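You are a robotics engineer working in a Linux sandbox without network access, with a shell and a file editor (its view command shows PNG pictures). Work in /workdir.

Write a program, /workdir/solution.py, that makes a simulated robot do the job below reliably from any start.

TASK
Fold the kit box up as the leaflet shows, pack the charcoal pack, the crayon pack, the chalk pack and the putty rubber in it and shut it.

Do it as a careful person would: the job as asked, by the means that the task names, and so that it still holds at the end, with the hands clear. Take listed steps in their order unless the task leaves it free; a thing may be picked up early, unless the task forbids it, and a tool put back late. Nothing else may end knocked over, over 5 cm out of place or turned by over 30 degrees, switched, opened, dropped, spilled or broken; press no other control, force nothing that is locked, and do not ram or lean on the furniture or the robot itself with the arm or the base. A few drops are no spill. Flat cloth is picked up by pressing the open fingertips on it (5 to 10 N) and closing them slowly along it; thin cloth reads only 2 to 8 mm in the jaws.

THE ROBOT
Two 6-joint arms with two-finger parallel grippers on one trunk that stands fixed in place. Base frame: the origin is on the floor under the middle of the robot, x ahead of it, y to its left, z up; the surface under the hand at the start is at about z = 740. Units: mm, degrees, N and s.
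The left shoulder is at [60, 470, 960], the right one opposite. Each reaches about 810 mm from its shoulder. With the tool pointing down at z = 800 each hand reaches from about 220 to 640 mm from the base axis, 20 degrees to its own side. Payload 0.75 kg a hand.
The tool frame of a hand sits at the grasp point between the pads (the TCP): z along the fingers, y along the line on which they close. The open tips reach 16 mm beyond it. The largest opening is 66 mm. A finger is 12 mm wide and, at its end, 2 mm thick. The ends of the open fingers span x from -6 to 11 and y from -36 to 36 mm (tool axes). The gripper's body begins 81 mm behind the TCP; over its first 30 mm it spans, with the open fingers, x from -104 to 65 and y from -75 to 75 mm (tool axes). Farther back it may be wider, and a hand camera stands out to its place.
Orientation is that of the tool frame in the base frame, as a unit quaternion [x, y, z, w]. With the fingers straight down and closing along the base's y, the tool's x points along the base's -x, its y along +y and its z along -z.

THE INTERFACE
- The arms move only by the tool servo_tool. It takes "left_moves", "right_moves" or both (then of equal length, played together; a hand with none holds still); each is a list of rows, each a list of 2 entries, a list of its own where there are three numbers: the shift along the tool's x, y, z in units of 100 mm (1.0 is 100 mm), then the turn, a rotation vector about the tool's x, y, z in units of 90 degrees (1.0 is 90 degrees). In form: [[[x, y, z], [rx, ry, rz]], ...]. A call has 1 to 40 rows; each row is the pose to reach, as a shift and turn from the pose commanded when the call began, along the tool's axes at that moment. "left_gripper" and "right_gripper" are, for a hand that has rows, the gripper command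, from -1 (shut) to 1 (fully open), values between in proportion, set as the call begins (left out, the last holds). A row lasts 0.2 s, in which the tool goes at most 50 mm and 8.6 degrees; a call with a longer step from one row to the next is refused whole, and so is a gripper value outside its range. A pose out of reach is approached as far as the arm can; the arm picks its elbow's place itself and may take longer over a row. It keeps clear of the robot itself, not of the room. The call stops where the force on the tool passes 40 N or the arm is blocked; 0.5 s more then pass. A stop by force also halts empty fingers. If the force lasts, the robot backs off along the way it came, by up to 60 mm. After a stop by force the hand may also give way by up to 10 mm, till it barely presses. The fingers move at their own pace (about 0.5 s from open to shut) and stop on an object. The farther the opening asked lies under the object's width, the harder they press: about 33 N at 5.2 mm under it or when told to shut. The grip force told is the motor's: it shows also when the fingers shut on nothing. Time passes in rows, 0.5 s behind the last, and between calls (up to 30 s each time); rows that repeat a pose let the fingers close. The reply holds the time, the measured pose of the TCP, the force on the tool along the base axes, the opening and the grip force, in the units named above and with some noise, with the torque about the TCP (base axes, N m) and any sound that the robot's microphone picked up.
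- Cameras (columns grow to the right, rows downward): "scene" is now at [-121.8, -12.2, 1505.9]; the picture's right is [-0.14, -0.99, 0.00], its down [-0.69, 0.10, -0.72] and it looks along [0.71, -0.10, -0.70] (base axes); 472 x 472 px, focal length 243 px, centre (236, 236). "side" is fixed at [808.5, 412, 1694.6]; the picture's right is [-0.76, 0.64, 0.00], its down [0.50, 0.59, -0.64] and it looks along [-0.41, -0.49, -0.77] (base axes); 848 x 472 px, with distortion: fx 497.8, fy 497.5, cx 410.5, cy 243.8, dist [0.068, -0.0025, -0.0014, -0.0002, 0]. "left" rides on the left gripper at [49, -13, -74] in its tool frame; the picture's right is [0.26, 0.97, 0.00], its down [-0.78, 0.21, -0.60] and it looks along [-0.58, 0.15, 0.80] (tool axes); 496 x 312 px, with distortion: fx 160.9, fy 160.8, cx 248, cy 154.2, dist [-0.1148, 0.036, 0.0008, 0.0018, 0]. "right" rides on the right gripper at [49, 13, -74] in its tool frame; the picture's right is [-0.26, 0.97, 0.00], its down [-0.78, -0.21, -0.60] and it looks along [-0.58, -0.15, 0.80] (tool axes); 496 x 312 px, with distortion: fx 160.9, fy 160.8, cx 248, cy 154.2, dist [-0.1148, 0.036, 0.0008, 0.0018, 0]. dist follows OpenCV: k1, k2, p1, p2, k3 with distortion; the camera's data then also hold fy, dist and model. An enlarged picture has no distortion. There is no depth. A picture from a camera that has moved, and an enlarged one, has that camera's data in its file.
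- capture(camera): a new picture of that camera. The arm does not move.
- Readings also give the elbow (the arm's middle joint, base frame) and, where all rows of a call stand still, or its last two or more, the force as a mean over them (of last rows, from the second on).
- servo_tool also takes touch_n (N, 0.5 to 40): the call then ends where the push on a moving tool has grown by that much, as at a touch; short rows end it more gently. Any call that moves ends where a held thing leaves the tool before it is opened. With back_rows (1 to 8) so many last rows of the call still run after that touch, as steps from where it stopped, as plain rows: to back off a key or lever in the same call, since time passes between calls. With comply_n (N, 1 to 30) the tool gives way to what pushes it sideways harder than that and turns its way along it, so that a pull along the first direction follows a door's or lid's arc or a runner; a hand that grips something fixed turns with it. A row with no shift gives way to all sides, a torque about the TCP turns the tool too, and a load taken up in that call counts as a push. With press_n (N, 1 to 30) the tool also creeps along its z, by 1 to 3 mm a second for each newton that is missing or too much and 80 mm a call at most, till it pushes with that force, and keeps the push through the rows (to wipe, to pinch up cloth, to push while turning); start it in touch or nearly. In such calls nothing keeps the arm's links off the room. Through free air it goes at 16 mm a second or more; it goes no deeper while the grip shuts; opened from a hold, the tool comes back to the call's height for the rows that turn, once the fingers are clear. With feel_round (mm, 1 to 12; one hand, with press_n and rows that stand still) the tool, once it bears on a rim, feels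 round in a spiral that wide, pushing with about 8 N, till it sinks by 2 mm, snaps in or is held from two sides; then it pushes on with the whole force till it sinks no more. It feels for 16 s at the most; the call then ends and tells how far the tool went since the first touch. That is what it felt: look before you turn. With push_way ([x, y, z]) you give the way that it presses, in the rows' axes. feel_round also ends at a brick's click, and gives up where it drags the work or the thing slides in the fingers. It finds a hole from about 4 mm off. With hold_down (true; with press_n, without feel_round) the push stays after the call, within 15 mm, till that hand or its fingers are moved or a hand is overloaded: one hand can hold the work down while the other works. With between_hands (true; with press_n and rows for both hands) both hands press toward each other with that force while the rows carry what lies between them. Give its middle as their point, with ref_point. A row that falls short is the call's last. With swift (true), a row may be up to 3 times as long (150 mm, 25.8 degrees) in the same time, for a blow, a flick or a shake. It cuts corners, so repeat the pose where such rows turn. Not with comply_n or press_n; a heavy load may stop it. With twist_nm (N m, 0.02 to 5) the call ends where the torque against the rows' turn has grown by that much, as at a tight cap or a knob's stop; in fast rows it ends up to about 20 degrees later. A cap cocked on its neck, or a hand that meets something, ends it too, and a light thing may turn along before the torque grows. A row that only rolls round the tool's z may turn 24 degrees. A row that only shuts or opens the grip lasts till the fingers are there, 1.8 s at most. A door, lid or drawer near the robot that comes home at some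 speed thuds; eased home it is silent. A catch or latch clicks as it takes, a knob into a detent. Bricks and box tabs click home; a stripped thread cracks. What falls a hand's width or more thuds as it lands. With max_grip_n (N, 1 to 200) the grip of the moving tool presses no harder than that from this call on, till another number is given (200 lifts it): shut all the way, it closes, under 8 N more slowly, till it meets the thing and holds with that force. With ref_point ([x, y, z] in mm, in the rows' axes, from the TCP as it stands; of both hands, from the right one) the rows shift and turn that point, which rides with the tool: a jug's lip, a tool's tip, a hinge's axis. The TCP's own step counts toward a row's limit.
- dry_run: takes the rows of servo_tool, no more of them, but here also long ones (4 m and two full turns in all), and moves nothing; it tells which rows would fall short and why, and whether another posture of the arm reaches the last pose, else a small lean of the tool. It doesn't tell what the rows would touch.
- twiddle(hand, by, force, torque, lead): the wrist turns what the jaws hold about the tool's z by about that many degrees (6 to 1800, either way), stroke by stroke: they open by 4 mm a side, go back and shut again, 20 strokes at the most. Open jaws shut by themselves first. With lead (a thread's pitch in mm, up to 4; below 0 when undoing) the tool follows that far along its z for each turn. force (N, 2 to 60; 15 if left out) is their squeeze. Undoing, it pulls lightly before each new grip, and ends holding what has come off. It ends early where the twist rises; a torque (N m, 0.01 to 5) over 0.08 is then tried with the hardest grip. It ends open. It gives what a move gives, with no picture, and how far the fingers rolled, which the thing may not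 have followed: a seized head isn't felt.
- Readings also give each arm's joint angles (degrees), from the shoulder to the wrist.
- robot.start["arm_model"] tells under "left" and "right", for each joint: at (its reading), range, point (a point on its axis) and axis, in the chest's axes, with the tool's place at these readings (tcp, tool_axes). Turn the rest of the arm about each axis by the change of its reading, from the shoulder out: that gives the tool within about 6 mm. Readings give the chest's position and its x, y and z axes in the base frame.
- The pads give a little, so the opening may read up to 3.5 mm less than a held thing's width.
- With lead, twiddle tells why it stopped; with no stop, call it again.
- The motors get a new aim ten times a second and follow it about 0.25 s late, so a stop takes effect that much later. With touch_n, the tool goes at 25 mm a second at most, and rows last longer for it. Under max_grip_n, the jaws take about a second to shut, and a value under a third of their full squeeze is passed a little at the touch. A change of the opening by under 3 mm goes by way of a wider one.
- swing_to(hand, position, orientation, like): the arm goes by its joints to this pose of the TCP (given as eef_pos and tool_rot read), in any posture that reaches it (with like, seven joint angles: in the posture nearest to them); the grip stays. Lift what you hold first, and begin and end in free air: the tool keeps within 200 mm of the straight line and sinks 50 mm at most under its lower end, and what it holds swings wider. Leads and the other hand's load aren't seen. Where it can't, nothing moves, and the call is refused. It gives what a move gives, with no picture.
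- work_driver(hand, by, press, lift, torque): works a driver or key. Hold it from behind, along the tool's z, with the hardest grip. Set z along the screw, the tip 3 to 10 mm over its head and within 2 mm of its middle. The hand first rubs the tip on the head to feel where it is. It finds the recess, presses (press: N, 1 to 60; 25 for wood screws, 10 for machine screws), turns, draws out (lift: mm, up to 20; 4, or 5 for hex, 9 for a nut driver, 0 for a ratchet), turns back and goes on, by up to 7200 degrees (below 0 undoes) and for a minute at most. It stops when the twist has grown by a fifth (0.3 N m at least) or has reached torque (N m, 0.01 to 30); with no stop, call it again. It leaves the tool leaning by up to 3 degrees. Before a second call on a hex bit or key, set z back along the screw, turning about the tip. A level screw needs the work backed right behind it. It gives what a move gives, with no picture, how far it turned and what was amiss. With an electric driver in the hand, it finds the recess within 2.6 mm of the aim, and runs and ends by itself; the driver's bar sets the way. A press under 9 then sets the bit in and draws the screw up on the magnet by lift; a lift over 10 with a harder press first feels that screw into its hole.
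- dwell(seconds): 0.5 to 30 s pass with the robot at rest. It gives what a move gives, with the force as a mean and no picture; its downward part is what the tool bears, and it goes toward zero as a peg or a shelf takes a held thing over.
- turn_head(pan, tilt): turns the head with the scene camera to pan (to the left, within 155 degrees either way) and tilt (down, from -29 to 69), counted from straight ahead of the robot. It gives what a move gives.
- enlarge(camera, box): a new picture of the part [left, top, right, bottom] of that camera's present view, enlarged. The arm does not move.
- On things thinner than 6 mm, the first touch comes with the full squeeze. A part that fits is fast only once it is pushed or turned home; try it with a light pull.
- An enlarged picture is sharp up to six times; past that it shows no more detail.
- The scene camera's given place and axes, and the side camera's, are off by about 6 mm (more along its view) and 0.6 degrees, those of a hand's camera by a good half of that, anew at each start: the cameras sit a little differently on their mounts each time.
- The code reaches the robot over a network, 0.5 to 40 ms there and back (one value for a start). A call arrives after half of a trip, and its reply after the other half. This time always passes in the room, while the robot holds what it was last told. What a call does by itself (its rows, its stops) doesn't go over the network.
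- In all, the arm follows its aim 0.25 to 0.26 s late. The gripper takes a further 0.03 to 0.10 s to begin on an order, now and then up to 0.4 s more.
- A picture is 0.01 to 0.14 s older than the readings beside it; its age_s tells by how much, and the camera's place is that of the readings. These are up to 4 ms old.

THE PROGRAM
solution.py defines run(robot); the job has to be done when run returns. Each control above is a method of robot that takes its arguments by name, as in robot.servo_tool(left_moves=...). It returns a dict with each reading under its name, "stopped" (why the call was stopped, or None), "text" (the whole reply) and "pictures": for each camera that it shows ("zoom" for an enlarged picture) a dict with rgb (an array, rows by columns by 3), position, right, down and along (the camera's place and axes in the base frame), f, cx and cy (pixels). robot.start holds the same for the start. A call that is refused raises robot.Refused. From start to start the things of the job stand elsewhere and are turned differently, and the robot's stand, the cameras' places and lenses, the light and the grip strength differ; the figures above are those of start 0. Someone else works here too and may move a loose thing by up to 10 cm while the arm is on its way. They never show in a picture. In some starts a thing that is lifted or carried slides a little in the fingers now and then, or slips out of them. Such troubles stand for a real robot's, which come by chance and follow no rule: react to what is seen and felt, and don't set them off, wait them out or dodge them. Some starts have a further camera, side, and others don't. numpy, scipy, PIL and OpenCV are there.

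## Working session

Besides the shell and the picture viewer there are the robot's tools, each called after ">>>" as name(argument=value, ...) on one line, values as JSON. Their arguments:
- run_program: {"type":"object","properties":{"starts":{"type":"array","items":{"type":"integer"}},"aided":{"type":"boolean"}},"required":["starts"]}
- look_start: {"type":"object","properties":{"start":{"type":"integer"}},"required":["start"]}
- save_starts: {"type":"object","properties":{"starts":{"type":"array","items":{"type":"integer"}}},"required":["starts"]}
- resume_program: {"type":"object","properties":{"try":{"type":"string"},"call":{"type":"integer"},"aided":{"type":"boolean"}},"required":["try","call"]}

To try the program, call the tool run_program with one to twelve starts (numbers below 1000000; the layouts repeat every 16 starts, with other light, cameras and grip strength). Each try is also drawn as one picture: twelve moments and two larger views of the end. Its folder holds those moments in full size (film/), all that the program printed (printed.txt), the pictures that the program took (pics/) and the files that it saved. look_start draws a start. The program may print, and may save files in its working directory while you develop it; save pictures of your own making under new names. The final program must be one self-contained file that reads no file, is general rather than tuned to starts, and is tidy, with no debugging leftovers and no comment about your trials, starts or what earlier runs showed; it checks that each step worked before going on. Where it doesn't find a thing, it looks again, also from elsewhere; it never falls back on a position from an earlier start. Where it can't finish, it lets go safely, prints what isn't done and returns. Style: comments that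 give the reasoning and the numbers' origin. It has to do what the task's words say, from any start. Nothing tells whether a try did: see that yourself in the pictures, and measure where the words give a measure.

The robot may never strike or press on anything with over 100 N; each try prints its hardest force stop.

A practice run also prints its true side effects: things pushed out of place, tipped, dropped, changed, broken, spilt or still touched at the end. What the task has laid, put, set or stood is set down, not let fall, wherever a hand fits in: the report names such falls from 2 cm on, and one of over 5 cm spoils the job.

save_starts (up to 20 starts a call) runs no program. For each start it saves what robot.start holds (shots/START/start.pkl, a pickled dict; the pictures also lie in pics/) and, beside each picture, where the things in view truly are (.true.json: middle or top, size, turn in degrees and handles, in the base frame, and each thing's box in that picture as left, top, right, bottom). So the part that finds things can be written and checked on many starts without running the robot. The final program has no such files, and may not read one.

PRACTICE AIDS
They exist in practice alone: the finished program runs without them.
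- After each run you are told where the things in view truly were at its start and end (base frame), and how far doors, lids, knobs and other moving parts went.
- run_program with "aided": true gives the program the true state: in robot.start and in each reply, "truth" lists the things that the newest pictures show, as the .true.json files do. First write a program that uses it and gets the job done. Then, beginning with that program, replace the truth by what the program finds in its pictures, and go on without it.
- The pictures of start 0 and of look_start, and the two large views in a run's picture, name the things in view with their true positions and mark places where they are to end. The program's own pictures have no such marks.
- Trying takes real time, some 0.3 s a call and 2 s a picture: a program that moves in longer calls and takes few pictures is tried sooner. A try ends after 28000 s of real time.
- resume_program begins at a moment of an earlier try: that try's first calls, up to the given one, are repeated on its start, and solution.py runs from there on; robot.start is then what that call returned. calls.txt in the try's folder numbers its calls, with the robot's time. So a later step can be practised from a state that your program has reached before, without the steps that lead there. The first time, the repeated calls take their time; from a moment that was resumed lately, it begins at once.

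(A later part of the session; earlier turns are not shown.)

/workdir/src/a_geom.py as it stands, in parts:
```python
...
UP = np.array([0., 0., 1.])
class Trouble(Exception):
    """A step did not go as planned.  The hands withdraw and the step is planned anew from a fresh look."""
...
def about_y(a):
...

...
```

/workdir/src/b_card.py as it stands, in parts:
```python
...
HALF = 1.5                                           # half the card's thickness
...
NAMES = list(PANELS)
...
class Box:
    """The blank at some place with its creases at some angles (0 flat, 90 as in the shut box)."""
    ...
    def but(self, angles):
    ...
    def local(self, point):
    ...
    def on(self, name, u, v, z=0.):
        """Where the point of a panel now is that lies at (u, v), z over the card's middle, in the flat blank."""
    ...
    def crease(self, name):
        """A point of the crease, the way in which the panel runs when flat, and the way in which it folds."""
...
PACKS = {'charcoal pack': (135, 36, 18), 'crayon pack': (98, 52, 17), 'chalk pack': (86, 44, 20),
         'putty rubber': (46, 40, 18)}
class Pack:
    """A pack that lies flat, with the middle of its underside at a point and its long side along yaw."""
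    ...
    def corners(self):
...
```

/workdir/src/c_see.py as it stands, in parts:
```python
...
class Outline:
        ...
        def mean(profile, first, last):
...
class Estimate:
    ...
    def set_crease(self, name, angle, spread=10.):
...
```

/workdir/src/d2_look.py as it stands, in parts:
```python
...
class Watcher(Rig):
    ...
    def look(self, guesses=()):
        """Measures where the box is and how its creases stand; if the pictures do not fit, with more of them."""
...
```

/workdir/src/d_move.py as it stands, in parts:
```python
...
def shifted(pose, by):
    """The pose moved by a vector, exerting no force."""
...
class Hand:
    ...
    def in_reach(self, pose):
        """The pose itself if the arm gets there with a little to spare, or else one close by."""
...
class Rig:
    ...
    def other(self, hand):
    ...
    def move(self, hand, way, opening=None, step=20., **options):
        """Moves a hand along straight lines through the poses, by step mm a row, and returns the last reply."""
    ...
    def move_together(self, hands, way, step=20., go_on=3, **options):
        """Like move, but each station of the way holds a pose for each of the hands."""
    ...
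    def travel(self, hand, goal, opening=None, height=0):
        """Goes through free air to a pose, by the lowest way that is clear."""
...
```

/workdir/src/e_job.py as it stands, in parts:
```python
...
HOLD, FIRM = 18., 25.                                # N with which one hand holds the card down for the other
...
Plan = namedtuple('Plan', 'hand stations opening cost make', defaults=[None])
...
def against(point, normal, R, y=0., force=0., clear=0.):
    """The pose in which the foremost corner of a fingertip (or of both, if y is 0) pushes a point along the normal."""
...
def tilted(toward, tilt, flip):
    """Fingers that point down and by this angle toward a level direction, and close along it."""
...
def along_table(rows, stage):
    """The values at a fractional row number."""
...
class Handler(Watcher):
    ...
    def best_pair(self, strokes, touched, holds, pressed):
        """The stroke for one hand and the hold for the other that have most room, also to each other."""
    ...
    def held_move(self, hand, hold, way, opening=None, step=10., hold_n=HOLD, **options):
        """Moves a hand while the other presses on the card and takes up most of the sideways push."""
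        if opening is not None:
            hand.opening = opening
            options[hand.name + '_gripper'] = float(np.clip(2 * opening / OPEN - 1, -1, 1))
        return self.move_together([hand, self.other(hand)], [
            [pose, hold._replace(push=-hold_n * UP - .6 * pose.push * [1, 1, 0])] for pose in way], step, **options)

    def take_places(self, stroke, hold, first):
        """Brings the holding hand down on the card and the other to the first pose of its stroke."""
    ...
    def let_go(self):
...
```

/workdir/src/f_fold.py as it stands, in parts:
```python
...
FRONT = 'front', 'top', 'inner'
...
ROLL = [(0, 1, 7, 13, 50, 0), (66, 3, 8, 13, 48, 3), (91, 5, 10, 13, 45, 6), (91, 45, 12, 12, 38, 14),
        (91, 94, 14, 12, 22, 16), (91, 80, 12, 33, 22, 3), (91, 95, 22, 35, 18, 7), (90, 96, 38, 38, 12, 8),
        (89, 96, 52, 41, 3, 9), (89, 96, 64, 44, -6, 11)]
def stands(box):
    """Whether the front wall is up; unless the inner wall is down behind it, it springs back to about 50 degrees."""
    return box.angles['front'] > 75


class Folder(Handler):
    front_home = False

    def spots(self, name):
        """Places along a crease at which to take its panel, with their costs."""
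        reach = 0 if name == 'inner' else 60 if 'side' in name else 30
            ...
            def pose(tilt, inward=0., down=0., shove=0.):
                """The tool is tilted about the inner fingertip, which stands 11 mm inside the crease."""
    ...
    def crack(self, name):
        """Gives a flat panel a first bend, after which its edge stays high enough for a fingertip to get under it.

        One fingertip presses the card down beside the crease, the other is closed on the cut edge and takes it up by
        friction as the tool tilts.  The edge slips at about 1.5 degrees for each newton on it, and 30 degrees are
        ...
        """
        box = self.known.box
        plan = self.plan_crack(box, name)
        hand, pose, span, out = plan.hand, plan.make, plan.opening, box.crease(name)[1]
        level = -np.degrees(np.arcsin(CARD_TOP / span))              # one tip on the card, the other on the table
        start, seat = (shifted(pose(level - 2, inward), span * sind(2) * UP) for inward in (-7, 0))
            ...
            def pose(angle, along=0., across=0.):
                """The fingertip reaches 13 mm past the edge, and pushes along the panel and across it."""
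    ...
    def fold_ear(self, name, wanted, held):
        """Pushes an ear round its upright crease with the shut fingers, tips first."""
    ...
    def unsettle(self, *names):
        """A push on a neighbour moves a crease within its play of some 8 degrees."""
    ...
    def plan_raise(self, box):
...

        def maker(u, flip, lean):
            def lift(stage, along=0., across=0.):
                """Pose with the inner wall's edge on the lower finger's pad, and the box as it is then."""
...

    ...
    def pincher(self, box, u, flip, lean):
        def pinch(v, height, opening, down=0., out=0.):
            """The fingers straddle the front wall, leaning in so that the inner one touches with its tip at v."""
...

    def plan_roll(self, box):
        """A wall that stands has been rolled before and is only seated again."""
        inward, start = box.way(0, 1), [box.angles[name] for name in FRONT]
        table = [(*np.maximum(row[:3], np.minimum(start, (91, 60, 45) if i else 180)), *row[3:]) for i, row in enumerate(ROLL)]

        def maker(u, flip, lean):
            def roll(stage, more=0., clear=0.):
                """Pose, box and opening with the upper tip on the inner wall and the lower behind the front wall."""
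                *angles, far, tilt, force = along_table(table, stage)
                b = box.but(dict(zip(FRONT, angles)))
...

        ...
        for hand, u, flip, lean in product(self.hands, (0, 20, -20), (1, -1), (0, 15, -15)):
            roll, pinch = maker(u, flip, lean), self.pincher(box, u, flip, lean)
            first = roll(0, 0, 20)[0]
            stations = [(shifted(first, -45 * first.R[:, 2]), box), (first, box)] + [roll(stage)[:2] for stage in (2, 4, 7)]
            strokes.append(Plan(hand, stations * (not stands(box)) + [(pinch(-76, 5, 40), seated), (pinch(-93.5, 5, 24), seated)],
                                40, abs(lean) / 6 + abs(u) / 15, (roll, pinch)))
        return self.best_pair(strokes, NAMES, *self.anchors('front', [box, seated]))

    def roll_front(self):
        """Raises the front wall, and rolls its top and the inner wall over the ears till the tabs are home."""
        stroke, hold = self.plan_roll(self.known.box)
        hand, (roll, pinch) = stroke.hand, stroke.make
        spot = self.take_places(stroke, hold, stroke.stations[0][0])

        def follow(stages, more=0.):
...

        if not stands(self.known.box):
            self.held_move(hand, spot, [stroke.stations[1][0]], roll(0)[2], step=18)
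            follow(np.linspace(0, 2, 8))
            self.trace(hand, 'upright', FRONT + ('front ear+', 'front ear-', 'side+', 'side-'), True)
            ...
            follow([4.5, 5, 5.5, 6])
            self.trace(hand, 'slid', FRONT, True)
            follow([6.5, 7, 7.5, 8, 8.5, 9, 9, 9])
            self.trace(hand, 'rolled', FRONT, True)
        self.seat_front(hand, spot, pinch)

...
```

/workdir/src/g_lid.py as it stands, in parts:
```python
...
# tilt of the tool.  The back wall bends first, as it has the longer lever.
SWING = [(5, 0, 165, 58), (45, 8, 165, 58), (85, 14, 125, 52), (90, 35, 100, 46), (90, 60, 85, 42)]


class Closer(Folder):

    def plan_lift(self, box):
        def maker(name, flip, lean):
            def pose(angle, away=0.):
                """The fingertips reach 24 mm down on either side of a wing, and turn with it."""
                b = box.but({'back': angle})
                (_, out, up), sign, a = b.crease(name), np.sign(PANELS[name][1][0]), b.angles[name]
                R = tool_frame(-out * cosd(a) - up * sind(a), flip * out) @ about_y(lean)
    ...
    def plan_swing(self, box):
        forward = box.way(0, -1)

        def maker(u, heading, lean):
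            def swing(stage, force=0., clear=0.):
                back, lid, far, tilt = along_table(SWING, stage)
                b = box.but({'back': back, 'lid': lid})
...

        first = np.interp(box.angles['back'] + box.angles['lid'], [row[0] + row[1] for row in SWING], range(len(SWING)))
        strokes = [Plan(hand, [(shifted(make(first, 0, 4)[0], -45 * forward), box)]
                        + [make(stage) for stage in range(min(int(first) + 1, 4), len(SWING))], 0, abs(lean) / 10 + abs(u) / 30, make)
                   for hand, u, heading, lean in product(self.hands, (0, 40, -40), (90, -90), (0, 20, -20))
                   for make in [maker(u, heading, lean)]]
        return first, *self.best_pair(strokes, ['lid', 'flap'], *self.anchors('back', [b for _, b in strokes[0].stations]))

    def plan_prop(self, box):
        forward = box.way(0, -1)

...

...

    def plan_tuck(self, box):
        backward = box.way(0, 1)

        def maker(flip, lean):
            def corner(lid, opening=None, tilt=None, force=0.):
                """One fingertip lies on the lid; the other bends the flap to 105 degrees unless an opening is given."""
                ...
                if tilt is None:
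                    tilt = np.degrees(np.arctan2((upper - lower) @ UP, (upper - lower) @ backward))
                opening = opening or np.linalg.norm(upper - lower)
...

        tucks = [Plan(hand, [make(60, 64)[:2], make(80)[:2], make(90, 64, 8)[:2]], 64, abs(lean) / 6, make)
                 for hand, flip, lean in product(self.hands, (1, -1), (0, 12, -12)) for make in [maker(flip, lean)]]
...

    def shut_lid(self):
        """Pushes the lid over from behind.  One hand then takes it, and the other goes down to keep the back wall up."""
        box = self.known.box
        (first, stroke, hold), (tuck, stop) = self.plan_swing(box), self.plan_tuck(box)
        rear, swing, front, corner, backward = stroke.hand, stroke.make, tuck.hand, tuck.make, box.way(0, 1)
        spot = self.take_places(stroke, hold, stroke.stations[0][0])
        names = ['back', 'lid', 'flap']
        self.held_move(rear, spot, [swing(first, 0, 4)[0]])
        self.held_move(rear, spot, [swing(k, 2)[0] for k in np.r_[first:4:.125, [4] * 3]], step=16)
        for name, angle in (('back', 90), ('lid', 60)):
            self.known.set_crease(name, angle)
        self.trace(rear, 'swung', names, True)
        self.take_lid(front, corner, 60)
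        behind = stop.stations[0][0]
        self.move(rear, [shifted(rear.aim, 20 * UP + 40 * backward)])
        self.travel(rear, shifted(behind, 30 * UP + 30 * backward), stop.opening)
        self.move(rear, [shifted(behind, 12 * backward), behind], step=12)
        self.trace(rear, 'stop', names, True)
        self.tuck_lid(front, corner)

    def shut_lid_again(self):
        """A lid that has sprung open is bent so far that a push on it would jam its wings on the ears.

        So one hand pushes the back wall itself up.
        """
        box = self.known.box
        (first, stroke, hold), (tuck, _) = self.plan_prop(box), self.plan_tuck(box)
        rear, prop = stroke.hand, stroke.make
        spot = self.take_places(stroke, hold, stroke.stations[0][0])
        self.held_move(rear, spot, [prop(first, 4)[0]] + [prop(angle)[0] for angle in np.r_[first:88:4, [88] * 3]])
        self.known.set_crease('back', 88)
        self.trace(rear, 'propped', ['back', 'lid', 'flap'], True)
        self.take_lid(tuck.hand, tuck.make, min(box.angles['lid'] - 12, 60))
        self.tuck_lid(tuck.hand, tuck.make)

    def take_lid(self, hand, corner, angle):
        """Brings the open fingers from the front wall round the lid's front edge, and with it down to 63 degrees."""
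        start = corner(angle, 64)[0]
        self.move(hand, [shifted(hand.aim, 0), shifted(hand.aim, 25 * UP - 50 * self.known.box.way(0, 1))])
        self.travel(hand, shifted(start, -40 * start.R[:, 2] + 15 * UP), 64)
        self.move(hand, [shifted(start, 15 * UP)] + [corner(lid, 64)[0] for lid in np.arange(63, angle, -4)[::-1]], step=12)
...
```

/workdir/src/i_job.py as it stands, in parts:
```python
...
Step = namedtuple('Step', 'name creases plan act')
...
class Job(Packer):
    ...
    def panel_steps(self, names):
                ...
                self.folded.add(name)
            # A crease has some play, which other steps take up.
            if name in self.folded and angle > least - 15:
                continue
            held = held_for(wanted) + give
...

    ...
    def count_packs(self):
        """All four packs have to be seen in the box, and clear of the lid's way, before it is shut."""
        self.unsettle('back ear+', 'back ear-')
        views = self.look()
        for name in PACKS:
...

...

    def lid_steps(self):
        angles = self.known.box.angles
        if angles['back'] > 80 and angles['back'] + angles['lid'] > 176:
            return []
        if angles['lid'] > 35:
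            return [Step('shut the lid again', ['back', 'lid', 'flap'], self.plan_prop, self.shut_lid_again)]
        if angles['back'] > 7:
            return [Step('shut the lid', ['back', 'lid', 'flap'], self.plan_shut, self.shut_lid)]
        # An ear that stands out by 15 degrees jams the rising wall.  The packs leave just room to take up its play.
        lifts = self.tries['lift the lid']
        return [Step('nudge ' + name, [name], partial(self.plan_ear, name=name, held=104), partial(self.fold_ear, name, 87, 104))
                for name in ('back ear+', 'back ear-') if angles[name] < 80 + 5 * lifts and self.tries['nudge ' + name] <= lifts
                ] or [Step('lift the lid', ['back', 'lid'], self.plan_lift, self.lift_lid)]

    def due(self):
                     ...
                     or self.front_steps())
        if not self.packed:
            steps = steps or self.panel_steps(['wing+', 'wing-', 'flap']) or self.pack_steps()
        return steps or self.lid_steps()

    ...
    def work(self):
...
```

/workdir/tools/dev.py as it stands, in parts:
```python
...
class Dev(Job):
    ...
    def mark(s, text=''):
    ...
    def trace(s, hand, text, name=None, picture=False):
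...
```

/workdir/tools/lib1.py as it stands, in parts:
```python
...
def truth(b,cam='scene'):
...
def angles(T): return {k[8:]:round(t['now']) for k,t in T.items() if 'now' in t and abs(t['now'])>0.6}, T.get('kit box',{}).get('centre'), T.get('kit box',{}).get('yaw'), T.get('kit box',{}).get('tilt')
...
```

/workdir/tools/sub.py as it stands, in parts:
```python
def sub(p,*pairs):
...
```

```bash
cd /workdir && cat > /tmp/e2.py <<'EOF'
exec(open('/workdir/tools/sub.py').read())
sub('e_job.py', '''        return self.move_together([hand, self.other(hand)], [
            [pose, hold._replace(push=-hold_n * UP - .6 * pose.push * [1, 1, 0])] for pose in way], step, **options)
''', '''        holder = self.other(hand)
        friction = holder.force + holder.aim.push

        def holding(pose):
            """With up to 15 N of friction in it, the force that is read has to stay under the 40 N that stop the robot."""
            aside = -.6 * pose.push * [1, 1, 0]
            most = np.sqrt(max(35 ** 2 - np.sum((friction - aside)[:2] ** 2), 0)) - friction[2]
            return hold._replace(push=aside - np.clip(most, 14, hold_n) * UP)

        return self.move_together([hand, holder], [[pose, holding(pose)] for pose in way], step, **options)
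''')
sub('f_fold.py', '''    def plan_roll(self, box):
        """A wall that stands has been rolled before and is only seated again."""
        inward, start = box.way(0, 1), [box.angles[name] for name in FRONT]
''', '''    def propper(self, box, u, flip, lean):
        def prop(angle, clear=0.):
            """Pose and box with the lower fingertip on the front wall, and the upper one over the inner wall."""
            b = box.but({'front': angle})
            point = b.on('front', u, np.interp(angle, (50, 90), (-144, -135)), -HALF)
            return against(point, b.frames['front'][0][:, 2], tilted(box.way(0, 1), 48, flip) @ about_y(lean),
                           -flip * 30, 0 if clear else 5, clear), b
        return prop

    def plan_roll(self, box):
        """A wall that stands has been rolled before and is only seated again."""
        inward, start = box.way(0, 1), [box.angles[name] for name in FRONT]
''', '''            roll, pinch = maker(u, flip, lean), self.pincher(box, u, flip, lean)
            first = roll(0, 0, 20)[0]
            stations = [(shifted(first, -45 * first.R[:, 2]), box), (first, box)] + [roll(stage)[:2] for stage in (2, 4, 7)]
            strokes.append(Plan(hand, stations * (not stands(box)) + [(pinch(-76, 5, 40), seated), (pinch(-93.5, 5, 24), seated)],
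                                40, abs(lean) / 6 + abs(u) / 15, (roll, pinch)))
''', '''            roll, prop, pinch = (make(box, u, flip, lean) for make in (roller, self.propper, self.pincher))
            first, *later = ([prop(start[0], 6), prop(90), roll(7)[:2]] if sprung(box) else
                             [(roll(0, 0, 20)[0], box)] + [roll(stage)[:2] for stage in (2, 4, 7)])
            stations = [] if stands(box) else [(shifted(first[0], -45 * first[0].R[:, 2]), box), first, *later]
            strokes.append(Plan(hand, stations + [(pinch(-76, 5, 40), seated), (pinch(-93.5, 5, 24), seated)],
                                40, abs(lean) / 6 + abs(u) / 15, (roll, prop, pinch)))
''', '''        def maker(u, flip, lean):
            def roll(stage, more=0., clear=0.):''', '''        def roller(box, u, flip, lean):
            def roll(stage, more=0., clear=0.):''', '''        stroke, hold = self.plan_roll(self.known.box)
        hand, (roll, pinch) = stroke.hand, stroke.make
''', '''        box = self.known.box
        stroke, hold = self.plan_roll(box)
        hand, (roll, prop, pinch) = stroke.hand, stroke.make
''', '''        if not stands(self.known.box):
            self.held_move(hand, spot, [stroke.stations[1][0]], roll(0)[2], step=18)
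''', '''        if sprung(box):                  # a push on the bent inner wall would jam it on the ears
            self.held_move(hand, spot, [stroke.stations[1][0]], 60, step=18)
            self.held_move(hand, spot, [prop(angle)[0] for angle in np.r_[box.angles['front']:90:6, [90] * 3]], hold_n=FIRM)
            self.trace(hand, 'propped', FRONT, True)
            follow([6, 6])
            self.trace(hand, 'slid', FRONT, True)
        elif not stands(box):
            self.held_move(hand, spot, [stroke.stations[1][0]], roll(0)[2], step=18)
''', '''            self.trace(hand, 'slid', FRONT, True)
            follow([6.5, 7, 7.5, 8, 8.5, 9, 9, 9])
''', '''            self.trace(hand, 'slid', FRONT, True)
        if not stands(box):
            follow([6.5, 7, 7.5, 8, 8.5, 9, 9, 9])
''', '''    return box.angles['front'] > 75

''', '''    return box.angles['front'] > 75


def sprung(box):
    """Whether the front wall has been rolled, and has sprung open with some 55 degrees left in each crease."""
    return not stands(box) and box.angles['top'] + box.angles['inner'] > 80

''')
s=open('/workdir/src/g_lid.py').read()
a=s.index('    def plan_prop'); b=s.index('    def plan_tuck'); s=s[:a]+s[b:]
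a=s.index('    def shut_lid(self)')
s=s[:a]+'''    def shut_lid(self):
        """Pushes the lid over from behind.  One hand then takes it, while the other keeps the back wall up."""
        box = self.known.box
        (first, stroke, hold), (tuck, stop) = self.plan_swing(box), self.plan_tuck(box)
        rear, swing, front, backward, again = stroke.hand, stroke.make, tuck.hand, box.way(0, 1), bent(box)
        spot = self.take_places(stroke, hold, stroke.stations[0][0])
        self.held_move(rear, spot, [swing(first, 0, 4)[0]])
        self.held_move(rear, spot, [swing(k, 6 if again else 2)[0] for k in np.r_[first:4:.125, [4] * 3]], step=16)
        if again:                        # this push also keeps the box from sliding off when the other hand leaves
            self.held_move(rear, spot, [swing(4, 11)[0]] * 3)
        for name, angle in (('back', 90), ('lid', 60)):
            self.known.set_crease(name, angle)
        self.trace(rear, 'swung', LID, True)
        self.take_lid(tuck, 44 if again else 60, 69 if again else 63)
        if not again:
            behind = stop.stations[0][0]
            self.move(rear, [shifted(rear.aim, 20 * UP + 40 * backward)])
            self.travel(rear, shifted(behind, 30 * UP + 30 * backward), stop.opening)
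            self.move(rear, [shifted(behind, 12 * backward), behind], step=12)
            self.trace(rear, 'stop', LID, True)
        self.tuck_lid(front, tuck.make, 70 if again else 64)
        self.move(rear, [shifted(rear.aim, 15 * backward + 5 * UP)])
        self.let_go()
        self.known.set_crease('lid', 90, 6)

    def take_lid(self, tuck, first, last):
        """Brings the open fingers from the front wall round the lid's front edge, and takes it down between two angles."""
        hand, way = tuck.hand, [tuck.make(lid, 64)[0] for lid in np.arange(last, first, -4)[::-1]]
        start = tuck.make(first, 64)[0]
        self.move(hand, [shifted(hand.aim, 0), shifted(hand.aim, 25 * UP - 50 * self.known.box.way(0, 1))])
        self.travel(hand, hand.in_reach(shifted(start, -40 * start.R[:, 2] + 15 * UP)), 64)
        self.move(hand, [shifted(start, 15 * UP)] + way, step=12)
        self.trace(hand, 'taken', LID, True)

    def tuck_lid(self, hand, corner, first):
        """Bends the flap in, so that it passes the front wall, and presses the lid home."""
        for opening in (55, corner(first)[2]):
            self.move(hand, [corner(first, opening)[0]] * 2, opening)
        self.trace(hand, 'bent', LID, True)
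        self.move(hand, [corner(lid)[0] for lid in np.linspace(first, 80, 10)], step=6)
        self.trace(hand, 'tucked', LID, True)
        self.move(hand, [corner(80, corner(80)[2], 8)[0]])
        self.move(hand, [corner(81, 64, 8)[0]] * 2, 64)
        self.trace(hand, 'opened', LID, True)
        self.move(hand, [corner(90, 64, 8, 3)[0]] * 20, step=6)
        self.trace(hand, 'home', LID, True)
        self.move(hand, [corner(90, 64, 8)[0], corner(85, 64, 8)[0]], step=4)
'''
open('/workdir/src/g_lid.py','w').write(s)
sub('g_lid.py', '''(90, 60, 85, 42)]

''', '''(90, 60, 85, 42)]
# The same for a lid that has sprung open, with its angle counted from where it rests.  Bent any more while the back
# wall leans, it would jam its wings on the ears; so it is pushed close to its crease.
SWING_AGAIN = [(10, 0, 13, 66), (50, 0, 13, 58), (70, 4, 13, 52), (88, 9, 13, 42), (90, 14, 13, 30)]
LID = 'back', 'lid', 'flap'


def bent(box):
    return box.angles['lid'] > 26

''', '''        forward = box.way(0, -1)

        def maker(u, heading, lean):''', '''        forward = box.way(0, -1)
        table = np.add(SWING_AGAIN, (0, box.angles['lid'], 0, 0)) if bent(box) else np.array(SWING)

        def maker(u, heading, lean):''', 'along_table(SWING, stage)', 'along_table(table, stage)',
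'''[row[0] + row[1] for row in SWING], range(len(SWING)))''', '''table[:, 0] + table[:, 1], range(5))''',
'''range(min(int(first) + 1, 4), len(SWING))]''', '''range(min(int(first) + 1, 4), 5)]''',
'''        return first, *self.best_pair(strokes, ['lid', 'flap'], ''', '''        return first, *self.best_pair(strokes, NAMES if bent(box) else ['lid', 'flap'],
                                      ''',
'''                    tilt = np.degrees(np.arctan2((upper - lower) @ UP, (upper - lower) @ backward))''',
'''                    tilt = max(np.degrees(np.arctan2((upper - lower) @ UP, (upper - lower) @ backward)), 4)''',
'''        tucks = [Plan(hand, [make(60, 64)[:2], make(80)[:2], make(90, 64, 8)[:2]], 64, abs(lean) / 6, make)''',
'''        tucks = [Plan(hand, [make(44 if bent(box) else 60, 64)[:2], make(80)[:2], make(90, 64, 8)[:2]], 64, abs(lean) / 6, make)''')
sub('i_job.py', '''        if angles['lid'] > 35:
            return [Step('shut the lid again', ['back', 'lid', 'flap'], self.plan_prop, self.shut_lid_again)]
        if angles['back'] > 7:
            return [Step('shut the lid', ['back', 'lid', 'flap'], self.plan_shut, self.shut_lid)]
''', '''        if angles['back'] > 7:
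            return [Step('shut the lid', LID, self.plan_shut, self.shut_lid)]
''', '''partial(self.fold_ear, name, 87, 104))
''', '''partial(self.nudge, name))
''', '''    def lid_steps(self):
''', '''    def nudge(self, ear):
        self.fold_ear(ear, 87, 104)
        self.unsettle('wing+', 'wing-')

    def lid_steps(self):
''', '''            # A crease has some play, which other steps take up.
            if name in self.folded and angle > least - 15:
''', '''            # A crease has some play, which other steps take up.  But a wing that leans out lands on a side.
            if name in self.folded and angle > least - (4 if 'wing' in name else 15):
''', '''        if not self.packed:
            steps = steps or self.panel_steps''', '''        if not self.tries['lift the lid']:
            steps = steps or self.panel_steps''', '''        self.unsettle('back ear+', 'back ear-')
        views = self.look()''', '''        self.unsettle('back ear+', 'back ear-', 'wing+', 'wing-')
        views = self.look()''')
EOF
python /tmp/e2.py && cat > tools/x1.py <<'EOF'
FIX = False
LIMIT_S = 2700
EXERCISE = True

class Test(Dev):
    def advance(s):
        return s.t < LIMIT_S and s.tries['shut the lid'] < 5 and super().advance()

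    def count_packs(s):
        super().count_packs()
        b = s.known.box; t = s.truth.get('kit box')
        if t:
            tb = Box(*t['centre'][:2], t['yaw'], {})
            for n in PACKS:
                u, v, _ = tb.local(Pack(n, np.r_[s.truth[n]['centre'][:2], 743], s.truth[n]['yaw']).corners()).T
                e = b.local(s.packs[n].origin) if n in s.packs else np.zeros(3) * np.nan
                print('  ', n[:4], 'u%.0f..%.0f v%.0f..%.0f' % (u.min(), u.max(), v.min(), v.max()), 'err %.0f %.0f' % (e[0] - u.mean(), e[1] - v.mean()), n in s.stowed, end='')
            print()

    def lid_steps(s):
        if s.pick % 4 == 1:
            for name in ('back ear+', 'back ear-'):
                if not s.tries['nudge ' + name] and not s.tries['lift the lid']:
                    return [Step('nudge ' + name, [name], partial(s.plan_ear, name=name, held=104), partial(s.nudge, name))]
        return super().lid_steps()

    def seat_front(s, hand, spot, pinch):
        if s.pick % 2 == 0 and not s.tries['ex front']:
            s.tries['ex front'] = 1
            s.held_move(hand, spot, [pinch(-76, 4, 40, 8, 8)] * 3, 40, step=4, hold_n=FIRM)
            raise Trouble('ABORTING ROLL')
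        super().seat_front(hand, spot, pinch)
        print('holder', s.other(hand).force)

    def held_move(s, hand, hold, way, *a, **k):
        r = super().held_move(hand, hold, way, *a, **k); o = s.other(hand)
        if np.linalg.norm(o.force) > 33 or -o.aim.push[2] < k.get('hold_n', HOLD) - .1: print(f'[{s.n}] holder', o.force.round(), 'push %.0f' % -o.aim.push[2])
        return r

    def tuck_lid(s, front, corner, first):
        if s.pick % 6 and not s.tries['ex abort']:
            s.tries['ex abort'] = 1; print('ABORTING SHUT')
            return super().tuck_lid(front, lambda lid, *a: corner(min(lid, 72 + 3 * (s.pick % 4)), *a), first)
        super().tuck_lid(front, corner, first)

@quiet
def run(robot):
    d = Test(robot)
    d.pick = int(abs(sum(robot.start['left_eef_pos']) + sum(robot.start['right_eef_pos'])) * 10) % 24
    print('pick', d.pick)
    d.work(); d.mark('end')
EOF
tools/build.sh tools/dev.py tools/x1.py && cat tools/mock3.py | head -60
```

```text
"""kinematic stand-in with a flat-shaded rendering: catches crashes before a real try"""
import sys, pickle, json, glob, runpy, numpy as np, cv2, os
from scipy.spatial.transform import Rotation as Rot
G={}; exec(open('/workdir/solution.py').read(),G)
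class Refused(Exception): pass
class Mock:
    Refused=Refused
    def __init__(s,n):
        s.start=pickle.load(open(f'/workdir/shots/{n}/start.pkl','rb')); s.t=0; s.st={}; s.mount={}; s.calls=0
        T={t['name']:t for f in glob.glob(f'/workdir/shots/{n}/pics/*.true.json') for t in json.load(open(f))['things']}
        s.box=G['Box'](*T['kit box']['centre'][:2],T['kit box']['yaw'],{}); s.follow=None; s.hold={}
        s.packs={k:G['Pack'](k,(*T[k]['centre'][:2],740),T[k]['yaw']) for k in G['PACKS']}
        for h,side in (('left',1),('right',-1)):
            p,R=np.array(s.start[h+'_eef_pos']),Rot.from_quat(s.start[h+'_tool_rot']).as_matrix(); q=G['arm_joints'](side,p,R)[0]
            cp,cR=G['arm_chain'](side,q-G['joint_load'](side,q)[0])[:2]; s.st[h]=dict(p=cp,R=cR,w=66.,qm=q,side=side)
            c=s.start['pictures'][h]; s.mount[h]=((np.array(c['position'])-p)@R,R.T@np.column_stack([c['right'],c['down'],c['along']]))
    def upd(s,h):
        a=s.st[h]; q,m=G['arm_joints'](a['side'],a['p'],a['R'])
        if m<-4: print('!! limit',h,q,m)
        sag,f=G['joint_load'](a['side'],q); a['qm']=np.clip(a['qm'],q+sag-f,q+sag+f)
    def pose(s,h): return G['arm_chain'](s.st[h]['side'],s.st[h]['qm'])[:2]
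    def reply(s):
        s.calls+=1; r=dict(s.start); r['t']=s.t; r['text']=''; r['pictures']={}
        for h,a in s.st.items():
            p,R=s.pose(h); low=min((p+R@np.array([2.5,k*a['w']/2,16]))[2] for k in (-1,1)); d=max(0,743-low)
            r[h+'_eef_pos']=(p+[0,0,d]).tolist(); r[h+'_tool_rot']=Rot.from_matrix(R).as_quat().tolist(); r[h+'_width']=a['w']; r[h+'_ft_force']=[0,0,d]
        return r
    def swing_to(s,hand,position,orientation,like=None):
        a=s.st[hand]; a['p']=np.array(position); a['R']=Rot.from_quat(orientation).as_matrix(); s.upd(hand); s.t+=1; return s.reply()
    def servo_tool(s,**kw):
        for h,a in s.st.items():
            if h+'_moves' not in kw: continue
            p0,R0=a['p'],a['R']; assert 1<=len(kw[h+'_moves'])<=40
            for t,w in kw[h+'_moves']:
                p=p0+R0@np.array(t)*100; R=R0@Rot.from_rotvec(np.array(w)*np.pi/2).as_matrix()
                if np.linalg.norm(p-a['p'])>50 or np.degrees(Rot.from_matrix(a['R'].T@R).magnitude())>8.6: raise Refused('row too long')
                a['p'],a['R']=p,R; s.upd(h)
            if h in s.hold:
                k,o,A=s.hold[h]; p,R=s.pose(h); B=R@A; s.packs[k]=G['Pack'](k,p+R@o,np.degrees(np.arctan2(B[1,0],B[0,0])))
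            if h+'_gripper' in kw:
                a['w']=(kw[h+'_gripper']+1)*33; p,R=s.pose(h); s.hold.pop(h,None); a['w']=52 if kw.get('max_grip_n')==15 and a['w']>20 else a['w']
                for k,q in s.packs.items():
                    if a['w']<1 and np.linalg.norm(q.origin+[0,0,18]-p)<30 and kw.get('max_grip_n')==20:
                        a['w']=q.size[int(abs(R[:,1]@q.axes[:,1])>.7)]-1; s.hold[h]=k,(q.origin-p)@R,R.T@q.axes
            n=len(kw[h+'_moves'])
        s.t+=.5+.2*n; return s.reply()
    def draw(s,c):
        import gc
        if s.follow is None: s.follow=[o for o in gc.get_objects() if isinstance(o,G['Rig'])][0]
        if s.follow.box_found and getattr(s,'want',None) is not None: s.box=s.want; s.want=None
        box=G['Box'](*s.box.origin[:2],s.box.yaw,s.follow.known.box.angles)
        _=s.follow.known.box if s.follow.box_found and s.calls>45 else s.box
        H,W=c['rgb'].shape[:2]; im=np.zeros((H,W,3),np.uint8); im[:]=(90,110,135); A=np.column_stack([c['right'],c['down'],c['along']])
        uv=np.stack(np.meshgrid(np.arange(W)+.5,np.arange(H)+.5),-1).reshape(-1,2); rays=np.c_[(uv-[c['cx'],c['cy']])/c['f'],np.ones(len(uv))]@A.T
        im.reshape(-1,3)[np.isfinite(box.first_hit(np.array(c['position']),rays))]=(170,135,95)
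        for k,col in zip(s.packs,((60,58,58),(190,75,60),(60,120,60),(215,165,65))):
            d=(s.packs[k].corners()-c['position'])@A
            if d[:,2].min()>10: cv2.fillConvexPoly(im,cv2.convexHull(np.int32((d[:,:2]/d[:,2:]*c['f']+[c['cx']-.5,c['cy']-.5])*16)),col,shift=4)
        return dict({k:v for k,v in c.items() if k not in('dist','fy')},rgb=im)
    def capture(s,camera):
```

```bash
cd /workdir && ls && ls tools && wc -l src/*.py && cat tools/x1.py && cat tools/build.sh
```

```text
__pycache__
log.pkl
old
pics
runs
shots
solution.py
src
start0
states.pkl
tools
views.pkl
build.sh
common.py
dev.py
drawfit.py
e1.py
e10.py
e2.py
e3.py
e4.py
e5.py
e6.py
e7.py
e8.py
e9.py
feas.py
fitarm.py
fitj.py
fitviews.py
ld.py
lib0.py
lib1.py
lidlook.py
load.py
mock.py
mock2.py
mock3.py
mont.py
offline.py
relook.py
sim.py
sub.py
tr.sh
vis.py
x1.py
x2.py
x3.py
x4.py
x_full.py
   162 src/a_geom.py
   163 src/b_card.py
   129 src/c2_find.py
   294 src/c_see.py
   166 src/d2_look.py
   263 src/d_move.py
   191 src/e_job.py
   397 src/f_fold.py
   142 src/g_lid.py
   192 src/h_packs.py
   306 src/i_job.py
  2405 total
FIX = False
LIMIT_S = 2700
EXERCISE = True

class Test(Dev):
    def advance(s):
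        return s.t < LIMIT_S and s.tries['shut the lid'] < 5 and super().advance()

    def count_packs(s):
        super().count_packs()
        b = s.known.box; t = s.truth.get('kit box')
        if t:
            tb = Box(*t['centre'][:2], t['yaw'], {})
            for n in PACKS:
                u, v, _ = tb.local(Pack(n, np.r_[s.truth[n]['centre'][:2], 743], s.truth[n]['yaw']).corners()).T
                e = b.local(s.packs[n].origin) if n in s.packs else np.zeros(3) * np.nan
                print('  ', n[:4], 'u%.0f..%.0f v%.0f..%.0f' % (u.min(), u.max(), v.min(), v.max()), 'err %.0f %.0f' % (e[0] - u.mean(), e[1] - v.mean()), n in s.stowed, end='')
            print()

    def lid_steps(s):
        if s.pick % 4 == 1:
            for name in ('back ear+', 'back ear-'):
                if not s.tries['nudge ' + name] and not s.tries['lift the lid']:
                    return [Step('nudge ' + name, [name], partial(s.plan_ear, name=name, held=104), partial(s.nudge, name))]
        return super().lid_steps()

    def seat_front(s, hand, spot, pinch):
        if s.pick % 2 == 0 and not s.tries['ex front']:
            s.tries['ex front'] = 1
            s.held_move(hand, spot, [pinch(-76, 4, 40, 8, 8)] * 3, 40, step=4, hold_n=FIRM)
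            raise Trouble('ABORTING ROLL')
        super().seat_front(hand, spot, pinch)
        print('holder', s.other(hand).force)

    def held_move(s, hand, hold, way, *a, **k):
        r = super().held_move(hand, hold, way, *a, **k); o = s.other(hand)
        if np.linalg.norm(o.force) > 33 or -o.aim.push[2] < k.get('hold_n', HOLD) - .1: print(f'[{s.n}] holder', o.force.round(), 'push %.0f' % -o.aim.push[2])
        return r

    def tuck_lid(s, front, corner, first):
        if s.pick % 6 and not s.tries['ex abort']:
            s.tries['ex abort'] = 1; print('ABORTING SHUT')
            return super().tuck_lid(front, lambda lid, *a: corner(min(lid, 72 + 3 * (s.pick % 4)), *a), first)
        super().tuck_lid(front, corner, first)

@quiet
def run(robot):
    d = Test(robot)
    d.pick = int(abs(sum(robot.start['left_eef_pos']) + sum(robot.start['right_eef_pos'])) * 10) % 24
    print('pick', d.pick)
    d.work(); d.mark('end')
#!/bin/bash
# with arguments: development build; without: the clean program
cd /workdir; F="src/a_geom.py src/b_card.py src/c_see.py src/c2_find.py src/d_move.py src/d2_look.py $(ls src/[e-z]_*.py)"
if [ $# -gt 0 ]; then cat $F "$@" > solution.py; else cat $F | grep -v 'self\.trace(\|self\.mark(' > solution.py; fi
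python -m py_compile solution.py
```

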